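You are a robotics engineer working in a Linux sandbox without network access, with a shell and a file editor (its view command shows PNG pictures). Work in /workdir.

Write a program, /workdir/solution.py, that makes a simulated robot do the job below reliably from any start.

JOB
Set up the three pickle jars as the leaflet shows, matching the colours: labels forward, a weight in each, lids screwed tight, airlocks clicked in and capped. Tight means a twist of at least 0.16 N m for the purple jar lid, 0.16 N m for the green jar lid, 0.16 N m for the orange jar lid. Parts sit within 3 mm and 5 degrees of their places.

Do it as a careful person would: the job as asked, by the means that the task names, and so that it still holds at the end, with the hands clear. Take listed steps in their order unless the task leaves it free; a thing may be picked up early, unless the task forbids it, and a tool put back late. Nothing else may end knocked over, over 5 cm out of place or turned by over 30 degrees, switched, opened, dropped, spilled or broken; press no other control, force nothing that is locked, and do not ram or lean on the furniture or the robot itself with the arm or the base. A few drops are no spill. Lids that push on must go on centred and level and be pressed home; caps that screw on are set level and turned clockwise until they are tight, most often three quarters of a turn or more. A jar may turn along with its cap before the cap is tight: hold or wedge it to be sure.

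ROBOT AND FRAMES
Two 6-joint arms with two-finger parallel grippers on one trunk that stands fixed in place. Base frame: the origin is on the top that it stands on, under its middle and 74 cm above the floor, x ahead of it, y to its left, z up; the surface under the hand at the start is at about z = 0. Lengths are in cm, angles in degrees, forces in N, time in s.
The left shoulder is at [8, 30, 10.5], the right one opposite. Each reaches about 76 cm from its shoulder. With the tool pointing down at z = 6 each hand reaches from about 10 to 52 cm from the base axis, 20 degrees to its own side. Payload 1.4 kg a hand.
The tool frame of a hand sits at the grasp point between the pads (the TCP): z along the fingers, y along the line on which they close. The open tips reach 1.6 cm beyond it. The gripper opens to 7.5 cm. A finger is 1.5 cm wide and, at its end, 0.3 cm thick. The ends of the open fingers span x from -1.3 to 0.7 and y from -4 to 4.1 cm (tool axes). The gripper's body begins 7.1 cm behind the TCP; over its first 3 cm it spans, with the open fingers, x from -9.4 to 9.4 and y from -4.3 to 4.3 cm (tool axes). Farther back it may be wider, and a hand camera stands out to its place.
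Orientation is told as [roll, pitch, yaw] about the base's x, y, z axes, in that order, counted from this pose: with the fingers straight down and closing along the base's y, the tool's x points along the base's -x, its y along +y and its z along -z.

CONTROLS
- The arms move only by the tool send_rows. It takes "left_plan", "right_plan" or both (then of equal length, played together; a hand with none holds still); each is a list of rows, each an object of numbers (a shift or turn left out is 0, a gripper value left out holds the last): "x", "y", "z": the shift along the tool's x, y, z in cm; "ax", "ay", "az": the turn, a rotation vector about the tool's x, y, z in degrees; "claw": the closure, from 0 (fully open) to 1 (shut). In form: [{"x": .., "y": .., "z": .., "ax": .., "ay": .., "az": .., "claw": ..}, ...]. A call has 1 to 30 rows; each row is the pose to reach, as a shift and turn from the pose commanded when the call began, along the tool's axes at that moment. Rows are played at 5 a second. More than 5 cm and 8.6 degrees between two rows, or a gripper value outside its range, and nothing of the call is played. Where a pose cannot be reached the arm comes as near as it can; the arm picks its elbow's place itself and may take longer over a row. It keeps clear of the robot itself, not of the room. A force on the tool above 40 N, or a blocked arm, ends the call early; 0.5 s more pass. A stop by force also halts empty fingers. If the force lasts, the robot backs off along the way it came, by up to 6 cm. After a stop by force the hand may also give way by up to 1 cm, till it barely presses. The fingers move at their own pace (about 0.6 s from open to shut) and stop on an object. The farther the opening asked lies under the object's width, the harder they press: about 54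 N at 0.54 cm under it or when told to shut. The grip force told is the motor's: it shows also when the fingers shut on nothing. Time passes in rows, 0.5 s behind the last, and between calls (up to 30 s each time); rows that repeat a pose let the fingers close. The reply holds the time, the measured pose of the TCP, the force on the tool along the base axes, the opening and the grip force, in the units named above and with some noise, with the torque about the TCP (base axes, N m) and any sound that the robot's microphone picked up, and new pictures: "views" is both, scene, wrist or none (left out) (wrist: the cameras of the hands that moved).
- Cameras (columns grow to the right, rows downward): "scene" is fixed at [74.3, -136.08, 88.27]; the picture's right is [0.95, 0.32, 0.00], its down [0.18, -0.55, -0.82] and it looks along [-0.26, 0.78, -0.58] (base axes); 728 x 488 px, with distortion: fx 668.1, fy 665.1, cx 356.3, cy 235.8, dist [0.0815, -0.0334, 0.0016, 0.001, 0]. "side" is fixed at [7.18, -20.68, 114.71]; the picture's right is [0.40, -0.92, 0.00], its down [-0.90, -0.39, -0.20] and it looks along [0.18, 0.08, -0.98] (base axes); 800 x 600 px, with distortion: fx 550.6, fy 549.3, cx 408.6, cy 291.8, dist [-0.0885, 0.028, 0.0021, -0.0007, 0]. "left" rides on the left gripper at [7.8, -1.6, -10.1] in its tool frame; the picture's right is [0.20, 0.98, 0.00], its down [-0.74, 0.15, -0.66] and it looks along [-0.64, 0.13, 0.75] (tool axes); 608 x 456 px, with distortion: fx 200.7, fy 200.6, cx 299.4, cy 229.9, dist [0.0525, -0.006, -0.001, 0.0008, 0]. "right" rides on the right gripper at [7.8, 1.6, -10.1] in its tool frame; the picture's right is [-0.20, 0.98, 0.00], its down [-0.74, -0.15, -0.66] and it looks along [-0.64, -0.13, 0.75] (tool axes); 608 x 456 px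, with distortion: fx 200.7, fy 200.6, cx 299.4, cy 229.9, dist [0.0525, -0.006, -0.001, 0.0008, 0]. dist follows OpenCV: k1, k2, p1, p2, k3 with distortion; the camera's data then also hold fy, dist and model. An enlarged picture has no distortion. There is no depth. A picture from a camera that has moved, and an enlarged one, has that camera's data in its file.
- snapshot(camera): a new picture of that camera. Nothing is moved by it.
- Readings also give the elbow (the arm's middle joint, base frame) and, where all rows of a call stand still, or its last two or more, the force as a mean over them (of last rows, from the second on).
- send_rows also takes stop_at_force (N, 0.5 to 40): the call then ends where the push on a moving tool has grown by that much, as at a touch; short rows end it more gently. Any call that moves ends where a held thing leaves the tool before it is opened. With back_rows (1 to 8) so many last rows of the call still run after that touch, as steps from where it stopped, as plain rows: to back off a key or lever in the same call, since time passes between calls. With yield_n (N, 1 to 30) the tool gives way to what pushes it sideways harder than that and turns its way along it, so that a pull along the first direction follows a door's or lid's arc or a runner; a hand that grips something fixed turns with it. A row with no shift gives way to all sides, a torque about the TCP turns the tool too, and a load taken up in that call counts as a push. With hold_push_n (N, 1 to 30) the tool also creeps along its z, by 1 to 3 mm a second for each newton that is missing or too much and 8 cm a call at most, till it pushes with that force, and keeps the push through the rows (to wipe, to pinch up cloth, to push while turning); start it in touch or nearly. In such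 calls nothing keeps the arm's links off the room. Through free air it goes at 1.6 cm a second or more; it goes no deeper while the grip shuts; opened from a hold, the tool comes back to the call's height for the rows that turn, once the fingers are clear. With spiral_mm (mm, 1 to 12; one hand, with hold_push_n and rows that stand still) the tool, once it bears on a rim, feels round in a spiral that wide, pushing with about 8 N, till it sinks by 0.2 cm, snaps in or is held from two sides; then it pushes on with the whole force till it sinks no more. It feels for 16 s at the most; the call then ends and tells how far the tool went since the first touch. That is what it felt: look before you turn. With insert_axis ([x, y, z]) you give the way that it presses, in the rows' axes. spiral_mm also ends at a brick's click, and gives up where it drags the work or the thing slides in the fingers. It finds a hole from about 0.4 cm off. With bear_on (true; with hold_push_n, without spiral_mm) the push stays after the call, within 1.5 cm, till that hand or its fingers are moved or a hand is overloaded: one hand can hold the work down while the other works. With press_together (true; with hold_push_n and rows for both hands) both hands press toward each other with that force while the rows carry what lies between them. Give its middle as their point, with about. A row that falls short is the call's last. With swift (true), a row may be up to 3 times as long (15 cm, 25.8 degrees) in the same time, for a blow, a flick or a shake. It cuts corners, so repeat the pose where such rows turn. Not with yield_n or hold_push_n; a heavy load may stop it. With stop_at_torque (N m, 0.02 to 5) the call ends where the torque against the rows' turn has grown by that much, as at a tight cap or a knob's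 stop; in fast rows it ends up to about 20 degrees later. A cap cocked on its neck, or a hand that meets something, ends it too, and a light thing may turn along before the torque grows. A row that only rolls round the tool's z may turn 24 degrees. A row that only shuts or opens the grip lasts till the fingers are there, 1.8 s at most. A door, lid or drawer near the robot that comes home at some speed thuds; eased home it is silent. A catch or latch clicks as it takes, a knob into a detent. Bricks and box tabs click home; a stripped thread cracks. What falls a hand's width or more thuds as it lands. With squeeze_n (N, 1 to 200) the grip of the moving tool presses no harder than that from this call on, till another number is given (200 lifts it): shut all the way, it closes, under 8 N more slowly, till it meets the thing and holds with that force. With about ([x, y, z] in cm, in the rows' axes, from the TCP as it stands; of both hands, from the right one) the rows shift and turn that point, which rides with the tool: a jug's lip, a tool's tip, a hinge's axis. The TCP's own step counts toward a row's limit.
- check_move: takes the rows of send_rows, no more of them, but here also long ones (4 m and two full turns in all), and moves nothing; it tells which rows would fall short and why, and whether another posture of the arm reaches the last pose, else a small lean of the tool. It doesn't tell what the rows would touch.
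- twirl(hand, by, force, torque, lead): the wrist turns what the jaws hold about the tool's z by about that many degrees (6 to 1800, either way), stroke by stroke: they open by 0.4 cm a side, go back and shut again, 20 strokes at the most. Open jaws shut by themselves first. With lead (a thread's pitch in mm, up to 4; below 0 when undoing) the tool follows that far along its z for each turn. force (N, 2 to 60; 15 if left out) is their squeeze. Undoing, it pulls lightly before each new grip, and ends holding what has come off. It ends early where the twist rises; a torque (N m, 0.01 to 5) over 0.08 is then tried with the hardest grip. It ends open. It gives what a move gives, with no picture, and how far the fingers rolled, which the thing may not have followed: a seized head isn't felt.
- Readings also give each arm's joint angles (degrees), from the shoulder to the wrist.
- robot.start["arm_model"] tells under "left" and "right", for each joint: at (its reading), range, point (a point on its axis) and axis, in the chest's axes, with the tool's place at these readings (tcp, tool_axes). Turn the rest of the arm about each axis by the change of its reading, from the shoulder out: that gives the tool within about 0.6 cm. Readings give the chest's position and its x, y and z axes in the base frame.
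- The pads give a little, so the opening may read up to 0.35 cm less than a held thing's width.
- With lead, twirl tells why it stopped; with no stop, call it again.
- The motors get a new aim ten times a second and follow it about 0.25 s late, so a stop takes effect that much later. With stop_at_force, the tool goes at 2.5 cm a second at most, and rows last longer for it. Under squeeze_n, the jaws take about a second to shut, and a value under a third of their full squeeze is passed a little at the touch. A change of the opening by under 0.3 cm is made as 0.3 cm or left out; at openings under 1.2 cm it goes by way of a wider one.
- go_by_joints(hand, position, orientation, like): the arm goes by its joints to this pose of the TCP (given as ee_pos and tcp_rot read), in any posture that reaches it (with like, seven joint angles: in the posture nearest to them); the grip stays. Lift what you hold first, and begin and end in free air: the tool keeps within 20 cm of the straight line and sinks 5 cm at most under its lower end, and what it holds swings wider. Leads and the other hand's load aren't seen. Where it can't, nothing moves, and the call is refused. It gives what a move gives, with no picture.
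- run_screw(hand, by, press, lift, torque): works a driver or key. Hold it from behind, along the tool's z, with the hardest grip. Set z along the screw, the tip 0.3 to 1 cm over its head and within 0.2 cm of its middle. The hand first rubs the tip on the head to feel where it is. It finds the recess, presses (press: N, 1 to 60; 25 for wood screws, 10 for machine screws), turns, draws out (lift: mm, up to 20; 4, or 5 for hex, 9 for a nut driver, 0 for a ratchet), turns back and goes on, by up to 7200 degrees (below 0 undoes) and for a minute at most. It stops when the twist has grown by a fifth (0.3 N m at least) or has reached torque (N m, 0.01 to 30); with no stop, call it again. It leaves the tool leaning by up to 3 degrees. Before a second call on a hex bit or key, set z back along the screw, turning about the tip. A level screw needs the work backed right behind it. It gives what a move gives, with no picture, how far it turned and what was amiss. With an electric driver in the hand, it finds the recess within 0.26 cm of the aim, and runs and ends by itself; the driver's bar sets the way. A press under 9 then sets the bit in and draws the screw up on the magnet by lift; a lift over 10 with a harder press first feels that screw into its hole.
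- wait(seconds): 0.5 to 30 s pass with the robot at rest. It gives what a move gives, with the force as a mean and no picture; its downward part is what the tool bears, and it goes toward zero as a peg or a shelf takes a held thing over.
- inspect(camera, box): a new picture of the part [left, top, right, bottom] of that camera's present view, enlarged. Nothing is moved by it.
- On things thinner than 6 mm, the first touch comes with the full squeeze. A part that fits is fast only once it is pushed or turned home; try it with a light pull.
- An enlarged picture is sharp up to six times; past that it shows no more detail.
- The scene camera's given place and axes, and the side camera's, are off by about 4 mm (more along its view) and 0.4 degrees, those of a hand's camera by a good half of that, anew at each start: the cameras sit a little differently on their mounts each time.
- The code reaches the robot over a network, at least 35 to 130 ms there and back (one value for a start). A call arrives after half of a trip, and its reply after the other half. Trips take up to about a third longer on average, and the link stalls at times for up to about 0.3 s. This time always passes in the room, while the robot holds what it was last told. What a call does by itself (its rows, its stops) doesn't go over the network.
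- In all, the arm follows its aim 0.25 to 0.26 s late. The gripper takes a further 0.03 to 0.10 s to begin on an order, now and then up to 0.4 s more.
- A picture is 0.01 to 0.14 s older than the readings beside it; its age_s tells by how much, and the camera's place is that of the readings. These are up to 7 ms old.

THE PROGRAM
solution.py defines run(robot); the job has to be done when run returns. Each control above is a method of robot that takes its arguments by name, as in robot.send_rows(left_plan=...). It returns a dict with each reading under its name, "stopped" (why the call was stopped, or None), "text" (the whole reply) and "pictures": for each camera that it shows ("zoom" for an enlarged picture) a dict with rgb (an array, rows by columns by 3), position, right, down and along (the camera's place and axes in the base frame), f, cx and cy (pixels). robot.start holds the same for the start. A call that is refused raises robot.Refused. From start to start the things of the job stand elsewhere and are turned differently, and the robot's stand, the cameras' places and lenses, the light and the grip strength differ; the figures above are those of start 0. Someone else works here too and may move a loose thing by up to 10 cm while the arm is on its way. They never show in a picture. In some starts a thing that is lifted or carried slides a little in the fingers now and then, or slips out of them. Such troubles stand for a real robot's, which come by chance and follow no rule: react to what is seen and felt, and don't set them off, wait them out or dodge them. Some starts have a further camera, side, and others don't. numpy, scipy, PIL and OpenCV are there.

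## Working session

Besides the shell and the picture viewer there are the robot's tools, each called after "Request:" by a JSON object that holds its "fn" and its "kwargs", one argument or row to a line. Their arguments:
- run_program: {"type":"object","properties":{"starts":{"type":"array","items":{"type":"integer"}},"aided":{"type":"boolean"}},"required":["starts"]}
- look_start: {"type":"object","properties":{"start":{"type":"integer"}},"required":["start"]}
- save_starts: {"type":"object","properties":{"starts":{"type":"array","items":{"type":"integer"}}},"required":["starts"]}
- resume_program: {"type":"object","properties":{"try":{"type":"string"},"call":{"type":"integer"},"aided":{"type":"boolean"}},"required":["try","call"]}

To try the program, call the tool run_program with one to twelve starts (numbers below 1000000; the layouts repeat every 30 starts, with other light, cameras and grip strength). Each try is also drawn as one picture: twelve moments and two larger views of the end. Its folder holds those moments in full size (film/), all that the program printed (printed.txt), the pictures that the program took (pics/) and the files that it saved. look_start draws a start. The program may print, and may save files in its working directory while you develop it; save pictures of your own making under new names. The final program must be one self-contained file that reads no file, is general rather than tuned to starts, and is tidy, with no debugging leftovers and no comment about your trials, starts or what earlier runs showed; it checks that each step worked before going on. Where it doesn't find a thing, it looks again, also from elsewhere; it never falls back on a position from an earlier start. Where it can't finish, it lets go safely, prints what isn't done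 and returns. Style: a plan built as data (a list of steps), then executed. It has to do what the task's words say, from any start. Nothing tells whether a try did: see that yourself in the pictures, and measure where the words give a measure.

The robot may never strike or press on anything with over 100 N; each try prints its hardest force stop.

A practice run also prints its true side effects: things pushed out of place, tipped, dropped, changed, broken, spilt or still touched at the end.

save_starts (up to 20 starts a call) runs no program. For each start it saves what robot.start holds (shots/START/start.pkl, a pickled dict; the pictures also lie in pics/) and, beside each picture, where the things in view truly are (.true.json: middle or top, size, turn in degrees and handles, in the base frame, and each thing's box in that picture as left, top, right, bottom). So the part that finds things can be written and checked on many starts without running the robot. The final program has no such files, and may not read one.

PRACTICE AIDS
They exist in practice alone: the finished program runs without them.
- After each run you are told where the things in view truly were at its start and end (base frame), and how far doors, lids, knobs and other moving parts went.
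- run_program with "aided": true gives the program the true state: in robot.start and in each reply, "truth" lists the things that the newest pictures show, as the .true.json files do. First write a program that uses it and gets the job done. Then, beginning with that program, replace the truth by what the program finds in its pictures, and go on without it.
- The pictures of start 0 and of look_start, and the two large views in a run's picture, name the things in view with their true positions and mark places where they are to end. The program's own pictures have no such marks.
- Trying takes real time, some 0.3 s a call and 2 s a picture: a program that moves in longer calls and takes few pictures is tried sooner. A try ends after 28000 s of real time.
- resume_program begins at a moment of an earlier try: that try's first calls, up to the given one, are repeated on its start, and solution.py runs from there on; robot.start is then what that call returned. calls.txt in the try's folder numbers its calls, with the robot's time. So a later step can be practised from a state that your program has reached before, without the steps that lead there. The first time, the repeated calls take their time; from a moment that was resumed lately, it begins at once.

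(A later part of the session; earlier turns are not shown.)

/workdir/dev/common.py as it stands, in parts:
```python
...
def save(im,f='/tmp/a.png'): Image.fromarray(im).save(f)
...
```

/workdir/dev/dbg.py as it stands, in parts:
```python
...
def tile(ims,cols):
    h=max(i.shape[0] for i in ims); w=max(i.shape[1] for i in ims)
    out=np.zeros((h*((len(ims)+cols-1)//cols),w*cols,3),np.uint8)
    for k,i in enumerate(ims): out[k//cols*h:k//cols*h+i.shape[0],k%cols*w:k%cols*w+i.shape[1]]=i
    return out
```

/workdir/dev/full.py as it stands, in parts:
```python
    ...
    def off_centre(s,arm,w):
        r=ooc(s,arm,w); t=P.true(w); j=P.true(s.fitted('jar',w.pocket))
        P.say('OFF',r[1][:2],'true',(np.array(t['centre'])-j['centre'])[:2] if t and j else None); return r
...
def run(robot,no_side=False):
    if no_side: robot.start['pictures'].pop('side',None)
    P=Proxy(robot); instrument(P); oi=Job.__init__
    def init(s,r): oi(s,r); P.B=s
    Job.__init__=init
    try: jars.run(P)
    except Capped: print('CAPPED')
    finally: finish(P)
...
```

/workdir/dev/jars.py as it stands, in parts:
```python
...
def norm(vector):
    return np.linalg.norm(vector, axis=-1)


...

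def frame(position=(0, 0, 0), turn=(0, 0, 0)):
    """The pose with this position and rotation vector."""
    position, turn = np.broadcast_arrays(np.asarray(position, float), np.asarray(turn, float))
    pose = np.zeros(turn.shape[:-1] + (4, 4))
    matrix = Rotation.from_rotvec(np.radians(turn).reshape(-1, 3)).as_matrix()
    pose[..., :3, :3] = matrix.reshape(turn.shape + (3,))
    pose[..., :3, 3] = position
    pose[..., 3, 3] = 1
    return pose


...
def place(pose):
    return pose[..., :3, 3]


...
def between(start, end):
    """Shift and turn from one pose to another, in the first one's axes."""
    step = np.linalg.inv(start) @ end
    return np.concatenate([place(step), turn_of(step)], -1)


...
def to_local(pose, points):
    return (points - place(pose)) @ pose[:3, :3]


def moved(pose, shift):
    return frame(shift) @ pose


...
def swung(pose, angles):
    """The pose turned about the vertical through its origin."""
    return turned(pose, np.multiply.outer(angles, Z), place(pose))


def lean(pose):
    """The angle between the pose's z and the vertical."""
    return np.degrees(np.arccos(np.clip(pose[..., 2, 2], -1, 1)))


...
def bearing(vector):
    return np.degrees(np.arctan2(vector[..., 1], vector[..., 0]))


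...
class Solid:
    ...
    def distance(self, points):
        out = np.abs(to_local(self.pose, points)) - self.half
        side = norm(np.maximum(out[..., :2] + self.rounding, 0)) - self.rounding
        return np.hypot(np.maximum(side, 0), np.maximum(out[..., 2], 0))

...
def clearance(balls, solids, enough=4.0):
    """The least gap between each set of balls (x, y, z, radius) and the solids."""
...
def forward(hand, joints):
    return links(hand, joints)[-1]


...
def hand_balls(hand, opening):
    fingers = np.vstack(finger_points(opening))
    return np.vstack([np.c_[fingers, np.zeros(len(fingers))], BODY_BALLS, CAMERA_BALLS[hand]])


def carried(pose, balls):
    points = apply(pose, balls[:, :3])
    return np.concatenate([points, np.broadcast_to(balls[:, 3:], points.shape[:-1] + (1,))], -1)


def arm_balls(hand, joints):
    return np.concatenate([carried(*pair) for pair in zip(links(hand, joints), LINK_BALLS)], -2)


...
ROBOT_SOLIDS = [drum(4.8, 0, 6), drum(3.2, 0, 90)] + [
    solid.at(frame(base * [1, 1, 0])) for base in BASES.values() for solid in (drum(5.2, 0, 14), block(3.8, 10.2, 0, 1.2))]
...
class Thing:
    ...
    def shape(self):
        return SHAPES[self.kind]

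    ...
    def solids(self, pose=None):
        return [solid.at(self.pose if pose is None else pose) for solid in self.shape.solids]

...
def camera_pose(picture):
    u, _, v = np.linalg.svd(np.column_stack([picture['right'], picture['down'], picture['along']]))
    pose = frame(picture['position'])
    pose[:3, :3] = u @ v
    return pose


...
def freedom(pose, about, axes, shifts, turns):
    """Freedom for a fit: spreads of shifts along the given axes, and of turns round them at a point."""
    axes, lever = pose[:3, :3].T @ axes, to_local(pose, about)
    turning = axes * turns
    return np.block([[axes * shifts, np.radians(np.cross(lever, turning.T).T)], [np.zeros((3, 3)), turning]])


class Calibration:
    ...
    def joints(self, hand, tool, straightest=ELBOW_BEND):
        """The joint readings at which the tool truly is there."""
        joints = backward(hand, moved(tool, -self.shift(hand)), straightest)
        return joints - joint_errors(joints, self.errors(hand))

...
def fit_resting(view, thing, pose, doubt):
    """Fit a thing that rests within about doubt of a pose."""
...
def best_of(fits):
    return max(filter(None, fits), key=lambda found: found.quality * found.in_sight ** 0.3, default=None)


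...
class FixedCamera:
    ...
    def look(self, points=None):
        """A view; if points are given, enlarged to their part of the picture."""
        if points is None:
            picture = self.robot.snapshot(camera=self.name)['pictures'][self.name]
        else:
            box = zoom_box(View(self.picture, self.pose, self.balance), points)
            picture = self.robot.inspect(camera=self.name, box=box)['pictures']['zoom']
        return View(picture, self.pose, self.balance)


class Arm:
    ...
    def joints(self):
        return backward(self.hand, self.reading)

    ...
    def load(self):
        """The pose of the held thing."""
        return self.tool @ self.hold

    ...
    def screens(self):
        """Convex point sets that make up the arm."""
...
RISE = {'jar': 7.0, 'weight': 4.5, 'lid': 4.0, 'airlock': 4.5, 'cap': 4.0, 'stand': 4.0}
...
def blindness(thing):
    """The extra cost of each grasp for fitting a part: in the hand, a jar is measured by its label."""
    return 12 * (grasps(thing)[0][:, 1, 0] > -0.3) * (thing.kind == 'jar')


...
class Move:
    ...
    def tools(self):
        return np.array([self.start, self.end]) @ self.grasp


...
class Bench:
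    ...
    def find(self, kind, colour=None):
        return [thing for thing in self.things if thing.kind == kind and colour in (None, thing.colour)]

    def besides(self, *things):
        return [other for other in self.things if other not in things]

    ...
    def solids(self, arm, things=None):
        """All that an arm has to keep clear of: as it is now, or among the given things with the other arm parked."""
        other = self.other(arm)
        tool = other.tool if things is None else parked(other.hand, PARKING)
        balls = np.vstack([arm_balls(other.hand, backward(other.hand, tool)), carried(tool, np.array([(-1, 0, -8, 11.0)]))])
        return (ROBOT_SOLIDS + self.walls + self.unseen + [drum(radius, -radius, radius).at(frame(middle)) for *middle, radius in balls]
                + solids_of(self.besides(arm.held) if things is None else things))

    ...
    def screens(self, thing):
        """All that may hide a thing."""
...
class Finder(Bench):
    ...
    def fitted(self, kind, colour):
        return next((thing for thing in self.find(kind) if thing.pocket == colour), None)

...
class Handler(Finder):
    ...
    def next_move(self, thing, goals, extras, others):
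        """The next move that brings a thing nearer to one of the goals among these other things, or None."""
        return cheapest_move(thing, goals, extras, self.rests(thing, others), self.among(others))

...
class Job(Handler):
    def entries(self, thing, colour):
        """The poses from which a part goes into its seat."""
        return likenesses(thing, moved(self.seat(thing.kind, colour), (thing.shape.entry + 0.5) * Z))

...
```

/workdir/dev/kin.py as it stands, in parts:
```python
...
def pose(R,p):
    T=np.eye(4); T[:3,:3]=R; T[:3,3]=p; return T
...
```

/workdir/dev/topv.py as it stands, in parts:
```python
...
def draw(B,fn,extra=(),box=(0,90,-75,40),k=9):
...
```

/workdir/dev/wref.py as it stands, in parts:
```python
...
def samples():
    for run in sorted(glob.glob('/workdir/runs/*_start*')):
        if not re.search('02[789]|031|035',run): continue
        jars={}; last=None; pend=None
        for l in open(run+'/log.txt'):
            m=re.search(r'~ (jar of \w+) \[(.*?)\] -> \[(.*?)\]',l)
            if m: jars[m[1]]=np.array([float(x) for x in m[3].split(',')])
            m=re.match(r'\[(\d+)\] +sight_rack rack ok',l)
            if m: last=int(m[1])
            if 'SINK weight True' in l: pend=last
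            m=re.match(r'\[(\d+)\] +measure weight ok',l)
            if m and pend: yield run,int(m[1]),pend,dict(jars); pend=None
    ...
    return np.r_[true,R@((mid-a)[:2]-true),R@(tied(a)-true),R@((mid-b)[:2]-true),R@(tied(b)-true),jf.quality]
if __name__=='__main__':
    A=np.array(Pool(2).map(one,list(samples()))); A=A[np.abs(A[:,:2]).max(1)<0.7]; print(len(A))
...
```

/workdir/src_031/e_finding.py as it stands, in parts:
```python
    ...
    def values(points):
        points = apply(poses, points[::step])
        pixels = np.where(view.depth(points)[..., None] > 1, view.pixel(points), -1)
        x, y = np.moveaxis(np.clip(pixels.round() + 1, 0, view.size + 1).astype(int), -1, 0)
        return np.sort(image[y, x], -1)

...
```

```bash
cd /workdir/dev; cat > offc.py <<'E'
from full import *
import glob,re,json
def pic_for(run,call):
    n=0
    for l in open(f'/workdir/runs/{run}/calls.txt'):
        m=re.match(r'\s*(\d+)\D',l)
        if m and ('inspect' in l or 'snapshot' in l):
            n+=1
            if int(m[1])==call: break
    files=sorted((f for f in glob.glob(f'/workdir/runs/{run}/pics/*.png') if not f.split('/')[-1].startswith('000_')),key=lambda f:int(f.split('/')[-1].split('_')[0]))
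    f=files[n-1]; p=json.load(open(f[:-3]+'json')); p['rgb']=np.array(Image.open(f).convert('RGB')); return p
class Still:
    def __init__(s,p): s.p=p
    def inspect(s,**k): return {'pictures':{'zoom':s.p}}
def cases(pat):
    for run in sorted(glob.glob(f'/workdir/runs/{pat}_start*')):
        for l in open(run+'/log.txt'):
            m=re.match(r'\[(\d+)\] OFF \[(.*?)\] true \[(.*?)\]',l)
            if m: yield run.split('/')[-1],int(m[1]),np.array(m[2].split(),float),np.array(m[3].split(),float)
def setup(run,call):
    cp=min((f for f in glob.glob(f'/workdir/runs/{run}/cp_*.pkl') if int(f.split('_')[-1][:-4])>call),key=lambda f:int(f.split('_')[-1][:-4]))
    n,B,_=pickle.load(open(cp,'rb')); p=pic_for(run,call)
    arm=min(B.arms.values(),key=lambda a:norm(place(a.reading)-p['position'])); arm.robot=Still(p)
    arm.reading=camera_pose(p)@np.linalg.inv(B.calibration.mounts[arm.hand]); arm.opening=2.2
    w=min((t for t in B.find('weight') if t.pocket),key=lambda t:norm(t.middle-place(arm.tool)))
    return B,arm,w
if __name__=='__main__':
    k=0
    for run,call,off,true in cases('035'):
        B,arm,w=setup(run,call); rec=[]; of=jars.fit_resting
        def fr(view,thing,*a): f=of(view,thing,*a); rec.append((view,thing,f,a[0])); return f
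        jars.fit_resting=fr; seen,o=B.off_centre(arm,w); jars.fit_resting=of
        print(run,call,'live',off,'now',o[:2],'true',true,*[f'| q {f.quality:.2f} {between(s,f.pose).round(1)}' for v,t,f,s in rec])
        if norm(off-true)>0.2:
            im=dbg.draw(rec[0][0],rec[0][1],rec[0][2].pose,k=1); im=dbg.draw(rec[1][0],rec[1][1],rec[1][2].pose,im,k=1,col=(255,0,0)); Image.fromarray(im).save(f'/tmp/oc{k}.png'); k+=1
E
OMP_NUM_THREADS=1 python offc.py; grep -n "def fit_resting" -A22 ../src/e_finding.py
```

```text
035_start11 516 live [-0.03  0.  ] now [-0.03  0.  ] true [0.1 0. ] | q 0.79 [-0.2  0.1 -0.2  0.1  0.7  0. ] | q 0.63 [-0.2  0.  -0.3 -0.5 -0.5  1.9]
035_start11 550 live [-0.04  0.18] now [-0.04  0.18] true [0.  0.2] | q 0.80 [-0.  -0.2 -0.1 -0.3 -0.4 -0. ] | q 0.57 [-0.2 -0.1 -0.3  0.2 -0.5 -0.3]
035_start11 565 live [-0.05  0.05] now [-0.05  0.05] true [0. 0.] | q 0.80 [-0.  -0.  -0.1 -0.3 -0.5 -0. ] | q 0.58 [-0.1 -0.1 -0.2  0.1 -0.4 -0. ]
035_start11 601 live [-0.07 -0.12] now [-0.07 -0.12] true [ 0.  -0.1] | q 0.72 [ 0.1  0.1  0.  -0.2 -0.5  0. ] | q 0.98 [-0.  -0.  -0.   0.6  0.8  0.6]
035_start11 617 live [-0.17 -0.07] now [-0.17 -0.07] true [-0.2  0. ] | q 0.71 [ 0.2 -0.  -0.  -0.3 -0.6  0. ] | q 0.94 [-0.  -0.  -0.   0.7  0.7  1.3]
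035_start11 642 live [-0.14 -0.01] now [-0.14 -0.01] true [-0.2  0. ] | q 0.72 [ 0.2 -0.  -0.  -0.3 -0.5  0. ] | q 0.95 [-0.   0.  -0.   0.6  0.8  1.2]
035_start12 331 live [ 0. -0.] now [ 0. -0.] true [ 0.1 -0.1] | q 0.41 [ 0.1 -0.   0.7  0.8 -1.5  0. ] | q 0.56 [ 0.3  0.2 -0.5  3.5 -2.  -3.8]
035_start12 370 live [ 0.11 -0.15] now [ 0.11 -0.15] true [ 0.1 -0.2] | q 0.79 [ 0.1 -0.  -0.1 -0.6  0.3 -0. ] | q 0.78 [-0.1 -0.1 -0.1 -0.1 -0.3 -0.4]
035_start12 386 live [-0.1  -0.01] now [-0.1  -0.01] true [-0.1  0. ] | q 0.77 [-0.1 -0.1 -0.1 -0.7  0.2 -0. ] | q 0.76 [-0.  -0.1 -0.1 -0.1 -0.4 -0.6]
035_start12 418 live [ 0.09 -0.1 ] now [ 0.09 -0.1 ] true [ 0.1 -0.1] | q 0.77 [ 0.2  0.1 -0.1  0.6 -0.3 -0. ] | q 0.68 [ 0.1  0.2 -0.2  0.2  0.2 -0.3]
035_start12 443 live [0.39 0.28] now [0.39 0.28] true [0.3 0.2] | q 0.76 [ 0.2  0.4 -0.1  0.8 -0.2 -0. ] | q 0.70 [ 0.3  0.6 -0.6  1.1 -0.2 -0.5]
035_start12 459 live [0.22 0.02] now [0.22 0.02] true [ 0.  -0.1] | q 0.77 [ 0.2 -0.1 -0.1 -0.5  0.   0. ] | q 0.77 [ 0.2  0.4 -0.9 -1.5  0.2  0.4]
035_start19 385 live [ 0.01 -0.01] now [ 0.01 -0.01] true [ 0.  -0.1] | q 0.65 [ 0.1 -0.  -0.2 -0.9  0.1 -0. ] | q 0.85 [ 0.1 -0.1 -0.2 -0.1 -0.6 -0.5]
035_start19 421 live [-0.03  0.12] now [-0.03  0.12] true [-0.1  0.1] | q 0.81 [-0.2  0.1  0.1 -0.5  0.3  0. ] | q 0.77 [-0.1  0.1  0.   0.8  0.3 -0.2]
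035_start19 455 live [0.2  0.19] now [0.2  0.19] true [0.1 0.1] | q 0.81 [ 0.   0.1 -0.1 -0.9  0.1 -0. ] | q 0.74 [ 0.2  0.1 -0.6 -0.8  0.2 -0.2]
035_start19 469 live [-0.13 -0.14] now [-0.13 -0.14] true [-0.1 -0.1] | q 0.78 [ 0.  -0.2 -0.1 -0.8 -0.  -0. ] | q 0.72 [ 0.  -0.  -0.1  0.1  0.1 -0.2]
035_start19 483 live [-0.07 -0.11] now [-0.07 -0.11] true [ 0.  -0.1] | q 0.78 [ 0.1 -0.1 -0.1 -0.8  0.1 -0. ] | q 0.71 [ 0.1 -0.  -0.1  0.1  0.1  0. ]
035_start24 305 live [0.5  0.14] now [0.5  0.14] true [0.1 0.1] | q 0.51 [ 0.3  0.4 -0.1  4.3 -1.3 -0. ] | q 0.58 [ 0.1 -0.  -0.3 -0.3 -0.2 -1. ]
035_start24 326 live [-0.35 -0.03] now [-0.35 -0.03] true [-0.3  0. ] | q 0.59 [-0.3 -0.3 -0.2 -0.6  0.1 -0. ] | q 0.65 [ 0.   0.  -0.2 -0.2 -0.5 -0.9]
035_start24 352 live [-0.28  0.06] now [-0.28  0.06] true [-0.3  0.1] | q 0.57 [-0.3 -0.2 -0.2 -0.5  0.1 -0. ] | q 0.83 [ 0.   0.1 -0.2  0.1 -1.1 -0.5]
035_start24 399 live [ 0.1  -0.13] now [ 0.1  -0.13] true [ 0.1 -0.1] | q 0.77 [ 0.2 -0.  -0.1 -0.5  0.   0. ] | q 0.78 [ 0.1  0.  -0.1 -0.1 -0.4 -0.4]
035_start24 414 live [-0.03 -0.13] now [-0.03 -0.13] true [ 0.  -0.1] | q 0.78 [ 0.2 -0.2 -0.1 -0.4  0.   0. ] | q 0.79 [ 0.2 -0.  -0.1 -0.1 -0.4 -0.3]
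035_start24 437 live [ 0.05 -0.1 ] now [ 0.05 -0.1 ] true [ 0.1 -0.1] | q 0.76 [ 0.1 -0.  -0.1 -0.5  0.   0. ] | q 0.76 [ 0.   0.1 -0.1 -0.1 -0.4  0. ]
035_start24 474 live [-0.07  0.14] now [-0.07  0.14] true [-0.1  0.1] | q 0.78 [-0.2  0.  -0.1 -0.2  0.1 -0. ] | q 0.78 [-0.   0.1 -0.1  0.1  0.1 -0.1]
035_start24 488 live [-0.1   0.02] now [-0.1   0.02] true [-0.1  0. ] | q 0.77 [-0.1 -0.1 -0.1 -0.3  0.3  0. ] | q 0.78 [ 0.   0.1 -0.1  0.   0.1 -0.2]
035_start5 465 live [ 0. -0.] now [ 0. -0.] true [-0.2 -0.1] | q 0.44 [-0.4 -0.3  1.2 -1.   2.2 -0. ] | q 0.62 [ 0.   0.  -0.3 -0.5 -0.1 -0.5]
035_start5 496 live [0.01 0.08] now [0.01 0.08] true [0.1 0.1] | q 0.76 [ 0.1 -0.  -0.1 -0.5  0.2  0. ] | q 0.75 [ 0.1 -0.1 -0.1 -0.2 -0.1 -0. ]
035_start5 531 live [0.03 0.01] now [0.03 0.01] true [0. 0.] | q 0.78 [ 0.1  0.1 -0.   0.9  0.1 -0. ] | q 0.71 [ 0.   0.1 -0.1  0.3  0.3 -0.2]
035_start8 341 live [0.31 0.24] now [0.31 0.24] true [0. 0.] | q 0.78 [-0.1 -0.  -0.1 -0.5  0.   0. ] | q 0.45 [-0.3 -0.1 -0.7 -0.2  0.6 -0.2]
035_start8 362 live [-0.2  -0.17] now [-0.2  -0.17] true [-0.1 -0.1] | q 0.76 [ 0.  -0.3 -0.1 -0.6  0.   0. ] | q 0.48 [-0.2 -0.1 -0.2 -0.3  0.4 -0. ]
035_start8 378 live [-0.11 -0.08] now [-0.11 -0.08] true [-0.1  0. ] | q 0.79 [-0.1 -0.2 -0.1 -0.6  0.   0. ] | q 0.47 [-0.3 -0.1 -0.2 -0.2  0.6 -0.2]
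035_start8 429 live [-0.03 -0.03] now [-0.03 -0.03] true [-0.1  0. ] | q 0.79 [-0.  -0.1 -0.1 -0.6 -0.2 -0. ] | q 0.76 [-0.  -0.1 -0.2 -0.3 -0.  -0.2]
035_start8 464 live [ 0.04 -0.09] now [ 0.04 -0.09] true [ 0.  -0.1] | q 0.73 [ 0.1  0.1 -0.1 -0.6 -0.1  0. ] | q 0.70 [ 0.   0.  -0.2 -0.4  0.1  0.1]
87:def fit_resting(view, thing, pose, doubt):
88-    """Fit a thing that rests within about doubt of a pose."""
89-    middle = place(pose @ frame(thing.shape.middle * Z))
90-    tilt = 2.5 if thing.kind == 'airlock' or lean(pose) > 30 else 1.5 if thing.pocket else 0.05
91-    turn = 0.01 if thing.kind in ROUND and abs(pose[2, 2]) > 0.9 else (6 if thing.kind in PARTS else 2.5) * doubt
92-    far = view.depth(middle) > 40
93-    leeway = freedom(pose, middle, np.eye(3), [doubt, doubt, 0.05 if far else 0.3], [tilt, tilt, turn])
94-    return fit(view, thing, pose, leeway, search_reaches(2 * doubt * view.focal[0] / view.depth(middle)))
95-
96-
97-def best_of(fits):
98-    return max(filter(None, fits), key=lambda found: found.quality * found.in_sight ** 0.3, default=None)
99-
100-
101-def locate(view, thing, poses, count, apart):
102-    """The best fit of a thing that begins at one of the likeliest of these poses, or None."""
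103-    return best_of(fit_resting(view, thing, pose, apart / 2) for pose in likely_poses(view, thing, poses, count, apart))
104-
105-
106-def slide(hold, later):
107-    """How far a thing has slid and turned at the pads from one hold to another."""
108-    change = between(frame(Z), later @ np.linalg.inv(hold) @ frame(Z))
109-    return norm(change[:3]), norm(change[3:])
```

```bash
cd /workdir/dev; cat > offc2.py <<'E'
from offc import *
def variant(B,arm,weight):
    jar, points = B.fitted('jar', weight.pocket), weight.points()
    view = B.view(arm, weight, points + 0.75 * np.sign(points - weight.middle))
    disc = best_of(fit_resting(view, weight, moved(weight.pose,s), 0.25) for s in GROPING[1:])
    view.screens.append(weight.points(disc.pose))
    out=[disc.quality]
    start=moved(jar.pose,place(disc.pose)-place(weight.pose))
    for zs,tl in ((0.02,0.7),(0.1,1.0)):
        glass = fit(view, jar, start, freedom(start,place(disc.pose),np.eye(3),[0.25,0.25,zs],[tl,tl,2]),(20,10,6,4,3))
        out+=[*to_local(swung(glass.pose,-bearing(glass.pose[:3,0])),place(disc.pose))[:2],glass.quality]
        to_disc = place(disc.pose @ frame(0.45 * Z)) - place(view.pose)
        to_axis = place(glass.pose @ frame((weight.shape.seat - jar.shape.seat + 0.45) * Z)) - place(view.pose)
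        out+=[*(to_disc * to_axis[2] / to_disc[2] - to_axis)[:2]]
    return np.array(out)
A=[]
for run,call,off,true in cases('035'):
    B,arm,w=setup(run,call); o=variant(B,arm,w); o[[1,2,4,5,6,7,9,10]]-=np.tile(true,4); A.append(np.r_[o,off-true]); print(run,call,true,o,off-true)
A=np.array(A); print(A.std(0)); print(np.abs(A).max(0))
E
OMP_NUM_THREADS=1 python offc2.py
```

```text
035_start11 516 [0.1 0. ] [ 0.79 -0.03 -0.09  0.63 -0.13  0.   -0.09 -0.07  0.63 -0.13  0.  ] [-0.13  0.  ]
035_start11 550 [0.  0.2] [ 0.8  -0.07 -0.04  0.56 -0.02 -0.01 -0.08 -0.04  0.57 -0.04 -0.02] [-0.04 -0.02]
035_start11 565 [0. 0.] [ 0.8  -0.07  0.03  0.57 -0.04  0.06 -0.08  0.04  0.58 -0.05  0.05] [-0.05  0.05]
035_start11 601 [ 0.  -0.1] [ 0.72 -0.27  0.14  0.97 -0.07 -0.02 -0.27  0.14  0.98 -0.07 -0.02] [-0.07 -0.02]
035_start11 617 [-0.2  0. ] [ 0.71 -0.14  0.09  0.94  0.03 -0.07 -0.15  0.1   0.94  0.03 -0.07] [ 0.03 -0.07]
035_start11 642 [-0.2  0. ] [ 0.72 -0.13  0.15  0.95  0.06 -0.   -0.13  0.15  0.95  0.06 -0.  ] [ 0.06 -0.01]
035_start12 331 [ 0.1 -0.1] [ 0.62 -0.05  0.07  0.58 -0.02  0.05 -0.05  0.06  0.58 -0.02  0.05] [-0.1  0.1]
035_start12 370 [ 0.1 -0.2] [ 0.79  0.    0.08  0.77  0.01  0.05 -0.    0.08  0.78  0.01  0.05] [0.01 0.05]
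035_start12 386 [-0.1  0. ] [ 0.78  0.    0.02  0.76  0.   -0.01 -0.    0.02  0.76  0.   -0.01] [ 0.   -0.01]
035_start12 418 [ 0.1 -0.1] [ 0.77 -0.03 -0.02  0.68 -0.01 -0.   -0.05 -0.02  0.68 -0.01 -0.  ] [-0.01  0.  ]
035_start12 443 [0.3 0.2] [ 0.77 -0.02 -0.1   0.66 -0.   -0.09 -0.03 -0.1   0.66 -0.   -0.09] [0.09 0.08]
035_start12 459 [ 0.  -0.1] [ 0.77 -0.02 -0.11  0.64  0.02 -0.09 -0.04 -0.12  0.64  0.02 -0.09] [0.22 0.12]
035_start19 385 [ 0.  -0.1] [0.65 0.01 0.13 0.85 0.01 0.09 0.01 0.13 0.85 0.01 0.09] [0.01 0.09]
035_start19 421 [-0.1  0.1] [ 0.81 -0.03 -0.01  0.77  0.07  0.02 -0.03 -0.02  0.78  0.07  0.02] [0.07 0.02]
035_start19 455 [0.1 0.1] [ 0.82 -0.02 -0.05  0.71 -0.   -0.04 -0.02 -0.06  0.71 -0.   -0.04] [0.1  0.09]
035_start19 469 [-0.1 -0.1] [ 0.78 -0.05 -0.05  0.72 -0.03 -0.04 -0.05 -0.06  0.72 -0.03 -0.04] [-0.03 -0.04]
035_start19 483 [ 0.  -0.1] [ 0.78 -0.09 -0.02  0.71 -0.07 -0.01 -0.1  -0.02  0.71 -0.07 -0.01] [-0.07 -0.01]
035_start24 305 [0.1 0.1] [ 0.56 -0.15  0.02  0.58 -0.13  0.   -0.16  0.01  0.58 -0.13  0.  ] [0.4  0.04]
035_start24 326 [-0.3  0. ] [ 0.59  0.3  -0.12  0.44  0.33 -0.16  0.22 -0.34  0.46  0.25 -0.12] [-0.05 -0.03]
035_start24 352 [-0.3  0.1] [ 0.57  0.03  0.05  0.83  0.02 -0.04  0.03  0.05  0.83  0.02 -0.04] [ 0.02 -0.04]
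035_start24 399 [ 0.1 -0.1] [ 0.77 -0.02 -0.    0.77 -0.   -0.03 -0.03 -0.    0.78 -0.   -0.03] [ 0.   -0.03]
035_start24 414 [ 0.  -0.1] [ 0.78 -0.05 -0.01  0.79 -0.03 -0.04 -0.05 -0.01  0.79 -0.03 -0.03] [-0.03 -0.03]
035_start24 437 [ 0.1 -0.1] [ 0.76 -0.06  0.03  0.76 -0.05  0.   -0.06  0.02  0.76 -0.05  0.  ] [-0.05  0.  ]
035_start24 474 [-0.1  0.1] [ 0.78 -0.02  0.03  0.78  0.03  0.04 -0.03  0.02  0.78  0.03  0.04] [0.03 0.04]
035_start24 488 [-0.1  0. ] [ 0.77 -0.05  0.    0.78 -0.    0.02 -0.06 -0.    0.78 -0.    0.02] [0.   0.02]
035_start5 465 [-0.2 -0.1] [ 0.62 -0.01  0.06  0.63  0.02  0.04 -0.02  0.04  0.63  0.01  0.04] [0.2 0.1]
035_start5 496 [0.1 0.1] [ 0.76 -0.09 -0.02  0.75 -0.09 -0.02 -0.1  -0.02  0.75 -0.09 -0.02] [-0.09 -0.02]
035_start5 531 [0. 0.] [ 0.79 -0.02 -0.03  0.7   0.02  0.01 -0.03 -0.03  0.7   0.03  0.01] [0.03 0.01]
035_start8 341 [0. 0.] [ 0.78 -0.14 -0.16  0.41 -0.02 -0.08 -0.19 -0.18  0.49  0.04 -0.04] [0.31 0.24]
035_start8 362 [-0.1 -0.1] [ 0.76 -0.25 -0.19  0.48 -0.09 -0.06 -0.19 -0.22  0.48 -0.1  -0.06] [-0.1  -0.07]
035_start8 378 [-0.1  0. ] [ 0.79 -0.29 -0.2   0.46  0.   -0.07 -0.12 -0.24  0.47 -0.01 -0.08] [-0.01 -0.08]
035_start8 429 [-0.1  0. ] [ 0.79  0.07 -0.09  0.76  0.07 -0.03  0.07 -0.09  0.76  0.07 -0.03] [ 0.07 -0.03]
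035_start8 464 [ 0.  -0.1] [ 0.74  0.01 -0.06  0.71  0.04  0.01 -0.01 -0.06  0.7   0.04  0.01] [0.04 0.01]
[0.07 0.1  0.09 0.14 0.08 0.05 0.08 0.11 0.13 0.07 0.05 0.11 0.06]
[0.82 0.3  0.2  0.97 0.33 0.16 0.27 0.34 0.98 0.25 0.12 0.4  0.24]
```

```bash
cd /workdir; cat src/g_planning.py
```

```text
# ---------------------------------------------------------------- planning

AZIMUTHS = np.arange(0, 360, 10.0)
REGRASP_COST = 3.0
RISE = {'jar': 7.0, 'weight': 4.5, 'lid': 4.0, 'airlock': 4.5, 'cap': 4.0, 'stand': 4.0}
PLAY = {'jar': 1.9, 'weight': 2.0, 'lid': 1.7, 'airlock': 1.55, 'cap': 1.65, 'stand': 1.8}  # between open fingers
# The z at which the fingers take a part that has fallen over: from the side of its top, and of its foot.
UPSET_GRIP_Z = {'jar': (4.2, 4.2), 'weight': (0.45, 0.45), 'lid': (1.1, 0.6), 'cap': (1.1, 0.3)}
# Where a finger hooks a thing to drag it: how far behind its middle, how high, and how far the tip goes beyond.
HOOKS = {'weight': (0.7, 2.45, 1.0), 'lid': (0.97, 2.4, 1.0), 'airlock': (0.5, 2.9, 1.8), 'cap': (1.88, 1.6, 1.0)}


def grasps(thing):
    """The tool poses that can hold a thing, in the thing's frame, and how little each is liked."""
    if thing.upset:
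        tilts, rolls = grid(np.r_[23:162:4], (0, 180)).T
        pads = frame(np.outer(np.where(tilts < 90, *UPSET_GRIP_Z[thing.kind]), Z)) @ facing(180, tilts, rolls)
        return pads @ frame(-Z), np.zeros(len(pads))
    if thing.kind == 'airlock':
        azimuths, tilts, rolls = grid((180,), np.r_[19:162:7], (0, 180)).T
    else:
        sides = {'jar': (0, 90, 180, 270), 'stand': (0, 180)}.get(thing.kind, (0,))
        azimuths, tilts, rolls = grid(sides, np.r_[{'jar': 10, 'weight': 5}.get(thing.kind, -20):46:5, 48, 51], (0,)).T
    liking = 0.025 * np.abs(tilts - {'jar': 20, 'weight': 25, 'airlock': 70}.get(thing.kind, 15))
    pads = frame(thing.shape.grip_z * Z) @ facing(azimuths, tilts, rolls)
    if thing.kind == 'airlock':
        azimuths, rolls = grid(np.r_[135:226:15], (-90, 90)).T
        pads = np.concatenate([pads, frame(thing.shape.middle * Z) @ facing(azimuths, 90, rolls)])
        liking = np.r_[liking, 5 + 0.025 * np.abs(azimuths - 180)]
    return pads @ frame(-Z), liking


def width_for(thing, grasp):
    """A thing's width between the pads. These may also hold an airlock from end to end, and a weight by its disc."""
    endwise, by_disc = np.abs(grasp[..., 2, 1]) > 0.7, (thing.kind == 'weight') & (place(grasp @ frame(Z))[..., 2] < 1)
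    return np.select([endwise, by_disc], [2 * thing.shape.middle, 3.8], thing.shape.grip_width)


def opening_for(thing, grasp):
    return np.minimum(width_for(thing, grasp) + PLAY[thing.kind], FULLY_OPEN)


def blindness(thing):
    """The extra cost of each grasp for fitting a part: in the hand, a jar is measured by its label."""
    return 12 * (grasps(thing)[0][:, 1, 0] > -0.3) * (thing.kind == 'jar')


def likenesses(thing, pose):
    """The pose and those that look the same."""
    if thing.kind in ('jar', 'stand'):
        return pose[None]
    if not 45 < lean(pose) < 135:
        return pose @ spin(Z, AZIMUTHS)
    return pose @ spin(Z, bearing(pose[2, :2]) + np.arange(-24, 25, 6))


def resting(thing, spots, yaws, tilt=None):
    """The poses, by spot and yaw, of a thing that leans so (by default: about as now) with its middle over the spots."""
    if tilt is None:
        tilt = min(thing.shape.tilts, key=lambda tilt: abs(tilt - lean(thing.pose)))
    return frame(np.pad(spots, ((0, 0), (0, 1)))[:, None], np.outer(yaws, Z)) @ stance(thing.kind, tilt)


def as_balls(points):
    return np.concatenate([points, np.zeros(points.shape[:-1] + (1,))], -1)


def room_round(thing, poses, solids):
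    return clearance(as_balls(apply(poses, thing.points(np.eye(4)))), solids)


def hardship(arm, tools, opening, solids, least=0.35, easy=2.0):
    """How awkward each tool pose is: 0 with room all round, infinite out of reach or nearer than least to anything."""
    stack = tools.reshape(-1, 4, 4)
    if not len(stack):
        return np.zeros(0)
    joints = arm.calibration.joints(arm.hand, stack)
    room = np.minimum(joints - JOINT_LOW, JOINT_HIGH - joints).min(-1)
    cost = np.where(room > min(14 * least, 5), 1.5 * ramp(room, 15, 0) + np.abs(joints[:, 4:]) @ [0.005, 0.003], np.inf)
    for shunned in arm.shunned:
        cost += 2 * (norm(place(stack) - place(shunned)) < 8) * ramp(norm(stack[:, :3, :3] - shunned[:3, :3]).max(1), 0.5, 0)
    able = np.flatnonzero(np.isfinite(cost))
    for some in np.array_split(able, 1 + len(able) // 400) if len(able) else ():
        gap = least_gap(arm, stack[some], joints[some], opening, solids, None, easy)
        cost[some] += np.where(gap < least, np.inf, 4 * ramp(gap, easy, 0) ** 2)
    return cost.reshape(tools.shape[:-2])


def least_gap(arm, tools, joints, opening, solids, load, enough):
    """The gap that arm, hand and load leave. The fingertips may come closer to the table than the rest."""
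    own = hand_balls(arm.hand, opening)
    hand = carried(tools, own if load is None else np.vstack([own, as_balls(load)]))
    balls = np.concatenate([hand, arm_balls(arm.hand, joints)], 1)
    over_table = balls[..., 2] - balls[..., 3]
    over_table[:, np.flatnonzero(own[:, 2] > 0)] *= 3
    from_upper_arm = apply(np.linalg.inv(links(arm.hand, joints)[0]), hand[..., :3])
    from_upper_arm[..., 2] -= np.clip(from_upper_arm[..., 2], 0, UPPER_ARM)
    return np.min([clearance(balls, solids, enough), over_table.min(1),
                   (norm(from_upper_arm) - hand[..., 3] - 4.5).min(1)], 0)


def grasp_costs(arm, thing, poses, solids):
    """How awkward it is to come down on a thing at each of these poses with each grasp."""
    holds, liking = grasps(thing)
    tools = poses[:, None] @ holds
    cost = np.zeros(tools.shape[:2]) + liking + (0 if arm.calibrated else 1.5)
    openings = opening_for(thing, holds)
    for share, opening in itertools.product((0, 1, 0.5), np.unique(openings)):
        able = np.isfinite(cost) & (openings == opening)
        raised = moved(tools[able], share * RISE[thing.kind] * Z)
        cost[able] += hardship(arm, raised, opening, solids) * (1 if share == 0 else 0.3)
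    return cost


def placing_costs(arm, thing, poses, solids):
    """The same for bringing the thing there, which takes room for the thing itself."""
    room = room_round(thing, poses, solids)
    return grasp_costs(arm, thing, poses, solids) + np.where(room < 0.3, np.inf, 3 * ramp(room, 3.5, 0))[:, None]


def taking_cost(thing, solids):
    return min(grasp_costs(arm, thing, likenesses(thing, thing.pose), solids[arm]).min() for arm in solids)


def onward_costs(thing, rests, parking, ending):
    """For each resting pose, the cost of going on from it or from one that looks the same."""
    onward = np.min([(parking[arm] + ending[arm].min(0)).min(1) for arm in parking], 0).reshape(rests.shape[:2])
    if thing.kind in ROUND and abs(thing.pose[2, 2]) > 0.9:
        onward[:] = onward.min(1, keepdims=True)
    return onward.ravel()


@dataclass
class Move:
    """Taking a thing up at one pose and bringing it to another."""
    arm: Arm
    start: np.ndarray
    grasp: np.ndarray
    end: np.ndarray
    cost: float  # of this move and of those that have to follow
    final: bool

    @property
    def tools(self):
        return np.array([self.start, self.end]) @ self.grasp


def cheapest_move(thing, goals, extras, rests, solids):
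    """The first move of the easiest way to one of the goals, by way of up to two resting poses; or None.

    There are extra costs by goal and grasp, and each arm has its own solids.
    """
    holds, _ = grasps(thing)
    starts = likenesses(thing, thing.pose)
    taking = {arm: grasp_costs(arm, thing, starts, solids[arm]) for arm in solids}
    if not any(np.isfinite(costs).any() for costs in taking.values()):
        return None

    def best(ends, costs, final):
        totals = {arm: taking[arm].min(0) + costs[arm].min(0) for arm in solids}
        arm = min(solids, key=lambda arm: totals[arm].min())
        hold = totals[arm].argmin()
        return Move(arm, starts[taking[arm][:, hold].argmin()], holds[hold], ends[costs[arm][:, hold].argmin()],
                    totals[arm][hold], final)

    ending = {arm: placing_costs(arm, thing, goals, solids[arm]) + extras for arm in solids}
    move = best(goals, ending, True)
    least = sum(min(costs.min() for costs in both.values()) for both in (taking, ending))
    if move.cost > least + REGRASP_COST and len(rests):
        parking = {arm: placing_costs(arm, thing, rests.reshape(-1, 4, 4), solids[arm]) for arm in solids}
        for _ in range(2):
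            onward = onward_costs(thing, rests, parking, ending) + REGRASP_COST
            ending = {arm: parking[arm] + onward[:, None] for arm in solids}
            move = min(move, best(rests.reshape(-1, 4, 4), ending, False), key=lambda move: move.cost)
    return move if np.isfinite(move.cost) else None


@dataclass
class Drag:
    """Pulling a thing along the table with the back of a shut finger."""
    arm: Arm
    hook: np.ndarray  # the tool's pose, counted from the spot under the thing's middle
    pull: np.ndarray  # the finger's way in one stroke
    gain: np.ndarray  # the thing's way in one stroke
    tools: np.ndarray  # on the thing, raised over it, and along the stroke
    cost: float


def hooks(thing, heading):
    """Tool poses that hook a thing's far edge or bear on its top, counted from the spot under its middle.

    With them come their costs, and the finger's and the thing's way in one stroke.
    """
    behind, height, beyond = HOOKS[thing.kind]
    out = spin(Z, heading)[:3, 0]
    contact, pull, gain = behind * out, -4 * out, -3.3 * out
    if thing.kind == 'airlock':
        axis = unit(thing.pose[:3, 2] * [1, 1, 0])
        if abs(axis @ out) > 0.85:
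            contact, beyond = axis * (3.35 if axis @ out > 0 else -1.05), 1.0
        else:
            contact, pull, gain = contact + axis, -3 * out, -1.7 * unit(out - axis * (axis @ out))
    tilts, rolls, hooked = grid((50, 56, 62, 66, 70, 73), (-90, 90), (1, 0)).T
    offsets = np.outer(np.sign(rolls) * (0.3 + 0.115 * beyond * hooked), Y) + np.outer(beyond * hooked - 1.6, Z)
    tools = frame(np.outer(hooked, contact) + height * Z) @ facing(heading, tilts, rolls) @ frame(offsets)
    return tools, 0.03 * tilts + 8 * (1 - hooked), pull, gain


def cheapest_drag(thing, solids):
    """The first stroke of the easiest drag toward a place where the thing can be taken up; or None."""
    if thing.kind not in HOOKS or thing.upset or np.isfinite(taking_cost(thing, solids)):
        return None
    drags, spot = [], thing.middle * [1, 1, 0]
    for arm, turn in itertools.product(solids, range(-60, 61, 10)):
        way = spot - BASES[arm.hand]
        choices, costs, pull, gain = hooks(thing, bearing(way) + turn)
        tools = moved(choices[:, None], spot + 0.4 * Z + np.outer((0, 0, 0.5, 1), pull))
        tools[:, 1] = turned(tools[:, 1], np.degrees(3.1) * np.cross(way, Z) / norm(way) ** 2, BASES[arm.hand])
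        raised = [solid.at(frame(0.8 * Z)) for solid in solids[arm]]
        costs += hardship(arm, tools, 0, raised, least=0.2) @ [1, 0.3, 0.15, 0.15]
        if np.isfinite(costs.min()):
            poses = moved(thing.pose, np.outer(np.arange(1, 9), gain))
            free = np.minimum.accumulate(room_round(thing, poses, solids[arm])) > 0.3
            taking = [grasp_costs(arm, thing, likenesses(thing, pose), solids[arm]).min() for pose in poses[free]]
            nearer = norm(way) - norm(way + gain)
            onward = np.min(taking + np.arange(len(taking)), initial=30 - 3 * nearer if free[0] and nearer > 0.5 else np.inf)
            drags.append(Drag(arm, choices[costs.argmin()], pull, gain, tools[costs.argmin()], costs.min() + onward))
    return min((drag for drag in drags if np.isfinite(drag.cost)), key=lambda drag: drag.cost, default=None)


def within_limits(arm, tools):
    """The poses, or those near them that the arm can take."""
    joints = np.clip(arm.calibration.joints(arm.hand, tools, JOINT_LOW[2] + 3), JOINT_LOW + 3, JOINT_HIGH - 3)
    return arm.calibration.tool(arm.hand, forward(arm.hand, joints))


def sweep(arm, start, end, parts):
    """Poses between two, swinging round the arm's base and about the vertical, so that a load stays upright."""
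    ends = moved(np.array([start, end]), -BASES[arm.hand])
    headings = bearing(place(ends))
    ends = spin(-Z, headings) @ ends
    twists = wrapped(bearing(ends[:, :3, 1]) - 90)
    first, last = spin(-Z, twists) @ frame(-place(ends)) @ ends
    share = np.c_[1 - parts, parts]
    tools = frame(share @ place(ends), np.outer(share @ twists, Z)) @ first @ frame(turn=np.outer(parts, between(first, last)[3:]))
    return moved(spin(Z, share @ headings) @ tools, BASES[arm.hand])


def leg(arm, start, end):
    """Poses from one to another: in a sweep if there is a load and the joints allow, else straight by the joints."""
    first, last = backward(arm.hand, start), backward(arm.hand, end)
    count = math.ceil(max(np.abs(last - first).max() / 5, norm(place(end) - place(start)) / 2, 1))
    for _ in range(2):
        parts = np.linspace(0, 1, count + 1)
        tools = forward(arm.hand, np.linspace(first, last, count + 1))
        if arm.held:
            swept = sweep(arm, start, end, parts)
            joints = arm.calibration.joints(arm.hand, swept[1:-1])
            if ((joints > JOINT_LOW + 2) & (joints < JOINT_HIGH - 2)).all() and (np.abs(np.diff(joints, axis=0)) < 20).all():
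                tools = swept
        steps = between(tools[:-1], tools[1:])
        count = math.ceil(count * max(norm(steps[:, :3]).max() / 2.8, norm(steps[:, 3:]).max() / 7, 1))
    return tools[1:]


def route(arm, goal, solids, random):
    """The best of several ways from where the tool is to a goal, or None."""
    start = arm.tool
    load = arm.held.points(arm.hold) if arm.held else None

    def gaps(tools):
        return least_gap(arm, tools, backward(arm.hand, tools), arm.opening, solids, load, 3.0)

    def rate(*stops):
        """By how much a way through these poses comes too near to anything, its cost, and its poses."""
        tools = np.concatenate([leg(arm, *pair) for pair in zip(stops, stops[1:])])
        gap = gaps(tools)
        if gap.min() < min(0.8, end_gaps.min() - 0.2) or (gap < 0).sum() > 2:
            return np.inf, np.inf, tools
        cost = 0.03 * len(tools) + 0.5 * (ramp(gap, 3, 0) ** 2).sum()
        if arm.held:
            leaning = lean(tools @ arm.hold).max() - lean(ends @ arm.hold).max()
            cost += 0.1 * place(tools)[:, 2].max() + 0.05 * leaning
            if arm.held.kind == 'jar' and leaning > 12:
                return np.inf, np.inf, tools
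        wanted = np.minimum(1.5, (end_gaps + 0.25 * norm(place(tools)[:, None] - place(ends))).min(1) - 0.15)
        return np.maximum(wanted - gap, 0).sum(), cost, tools

    def above(tool, z):
        return within_limits(arm, moved(tool, max(0, z - place(tool)[2]) * Z))

    def beside(tool):
        tilted = tool @ spin(Y, 0 if arm.held and arm.held.kind == 'jar' else random.normal(0, 8))
        return within_limits(arm, moved(swung(tilted, random.normal(0, 15)), random.normal(3 * Z, random.uniform(2, 8))))

    ends = np.array([start, goal])
    end_gaps, height = gaps(ends), place(ends)[:, 2].max()
    ways = [rate(start, goal)] + [rate(start, above(start, height + more), above(goal, height + more), goal)
                                  for more in (0.5, 3, 6, 10, 15, 22)]
    trees = [[[start]], [[goal]]]  # the clear ways that have been found from either end
    for count in range(600):
        if min(way[0] for way in ways) <= 0.01 * count:
            break
        own, others = trees[count % 2], trees[1 - count % 2]
        path = own[random.integers(len(own))]
        path = path + [beside(path[-1])]
        if rate(*path[-2:])[0] < 0.1 + 0.005 * count:
            own.append(path)
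            stops = path + others[random.integers(len(others))][::-1]
            ways.append(rate(*(stops[::-1] if count % 2 else stops)))
    _, cost, tools = min(ways, key=lambda way: 10 * way[0] + way[1])
    return tools if np.isfinite(cost) else None
```

```bash
cd /workdir/dev; cat > body.py <<'E'
from full import *
n,B,_=pickle.load(open('/workdir/runs/035_start19/cp_08_484.pkl','rb'))
lid=B.find('lid','orange')[0]; arm=B.arms['right']; lid.pose=moved(lid.pose,(np.array([7.19,14.39,1.2])-lid.middle)*[1,1,0])
for k in range(3):
    m=B.next_move(lid,B.entries(lid,'orange'),blindness(lid),B.besides(lid)); hover=moved(m.tools[0],RISE['lid']*Z)
    j=B.calibration.joints('right',hover); r=forward('right',j)
    print(m.arm.hand,place(r),180-lean(hover),j)
    ab=arm_balls('right',j); hb=carried(r,hand_balls('right',7.5))
    for i,s in enumerate(ROBOT_SOLIDS): 
        d=s.distance(ab[:,:3])-ab[:,3]; h=s.distance(hb[:,:3])-hb[:,3]
        print('  ',i,d.min().round(1),d.argmin(),h.min().round(1),hb[h.argmin()])
    o=B.solids(arm)[len(ROBOT_SOLIDS)+len(B.walls):][:12]; print('   other',clearance(ab,o,20),clearance(hb,o,20))
    arm.shunned.append(hover)
E
OMP_NUM_THREADS=1 python body.py; grep -h "robot's body\|robots body" ../runs/*/log.txt | cut -c1-400 | sed 's/send_rows.*pos/pos/' | head
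```

```text
right [ 6.58 15.62  6.81] 29.971624139839918 [ 84.61  27.71  84.65  46.65 -24.89 -55.38]
   0 18.0 10 7.0 [ 5.52  8.94 10.09  0.  ]
   1 1.8 5 6.7 [ 6.22  7.75 12.1   0.  ]
   2 10.4 9 3.0 [ 6.35 22.19 15.4   0.  ]
   3 20.0 10 4.2 [ 8.85 19.12  5.38  0.  ]
   4 7.0 0 30.6 [15.91  6.19 11.47  1.7 ]
   5 19.0 0 26.9 [15.91  6.19 11.47  1.7 ]
   other 5.712268948071768 3.60946260652165
right [ 6.44 15.92  6.65] 24.973480782688796 [ 85.48  38.66  65.71  70.27 -25.47 -87.78]
   0 17.9 0 7.8 [ 3.79 11.79  7.8   0.  ]
   1 1.3 4 6.5 [-0.03  9.66 16.88  0.  ]
   2 7.7 9 3.2 [ 5.22 21.66 14.54  0.  ]
   3 19.2 9 4.0 [ 6.82 19.78  5.2   0.  ]
   4 6.8 0 33.9 [ 9.42  8.93 12.35  0.  ]
   5 17.4 0 30.6 [ 8.87  9.08 11.18  0.  ]
   other 3.0488964380734247 4.122979629201608
right [ 6.52 15.05  6.98] 44.977375272417476 [ 84.78  12.51 113.72   8.8  -18.11 -22.34]
   0 14.7 10 4.3 [10.34  1.54  7.93  1.7 ]
   1 1.9 7 4.6 [ 2.88  7.21 10.91  0.  ]
   2 15.1 9 7.1 [ 9.61 18.19  6.72  0.  ]
   3 21.3 10 5.1 [10.06 17.32  5.65  0.  ]
   4 7.6 0 24.9 [10.34  1.54  7.93  1.7 ]
   5 20.4 0 20.7 [10.34  1.54  7.93  1.7 ]
   other 11.498647042262661 7.910466669285518
[547] pos [11.39, 19.64, 6.39] F [0.0, 1.5, 0.9] T [-0.01, 0.02, -0.03] w 7.5 0.1 right hand out of reach, approached as far as the arm can: row 4 (row 4: the arm would meet the robot's body; short by 0.3 cm and 0.0 degrees) stops so far: 2, the hardest at 40 N
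[548] pos [11.38, 19.64, 6.39] F [0.3, 1.6, 0.6] T [-0.02, 0.0, -0.01] w 7.5 0.0 right hand out of reach, approached as far as the arm can: row 1 (row 1: the arm would meet the robot's body; short by 0.5 cm and 0.0 degrees) stops so far: 2, the hardest at 40 N
[549] pos [11.38, 19.64, 6.38] F [-0.3, 1.2, 0.9] T [-0.04, 0.03, -0.01] w 7.5 0.0 right hand out of reach, approached as far as the arm can: row 1 (row 1: the arm would meet the robot's body; short by 0.5 cm and 0.0 degrees) stops so far: 2, the hardest at 40 N
[554] pos [11.21, 19.55, 7.78] F [-0.2, 3.3, 0.4] T [-0.02, 0.03, 0.06] w 7.5 0.1 right hand out of reach, approached as far as the arm can: row 9 (row 9: the arm would meet the robot's body; short by 0.6 cm and 3.0 degrees) stops so far: 2, the hardest at 40 N
[489] pos [6.61, 15.6, 7.14] F [-1.0, 0.5, 0.9] T [-0.01, -0.05, -0.03] w 7.49 0.0 right hand out of reach, approached as far as the arm can: row 1 (row 1: the arm would meet the robot's body; short by 0.4 cm and 1.0 degrees)
[494] pos [6.5, 15.97, 7.42] F [0.5, 0.7, 1.7] T [-0.03, -0.03, -0.01] w 7.49 0.1 right hand out of reach, approached as far as the arm can: row 7 (row 7: the arm would meet the robot's body; short by 0.5 cm and 2.0 degrees)
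```

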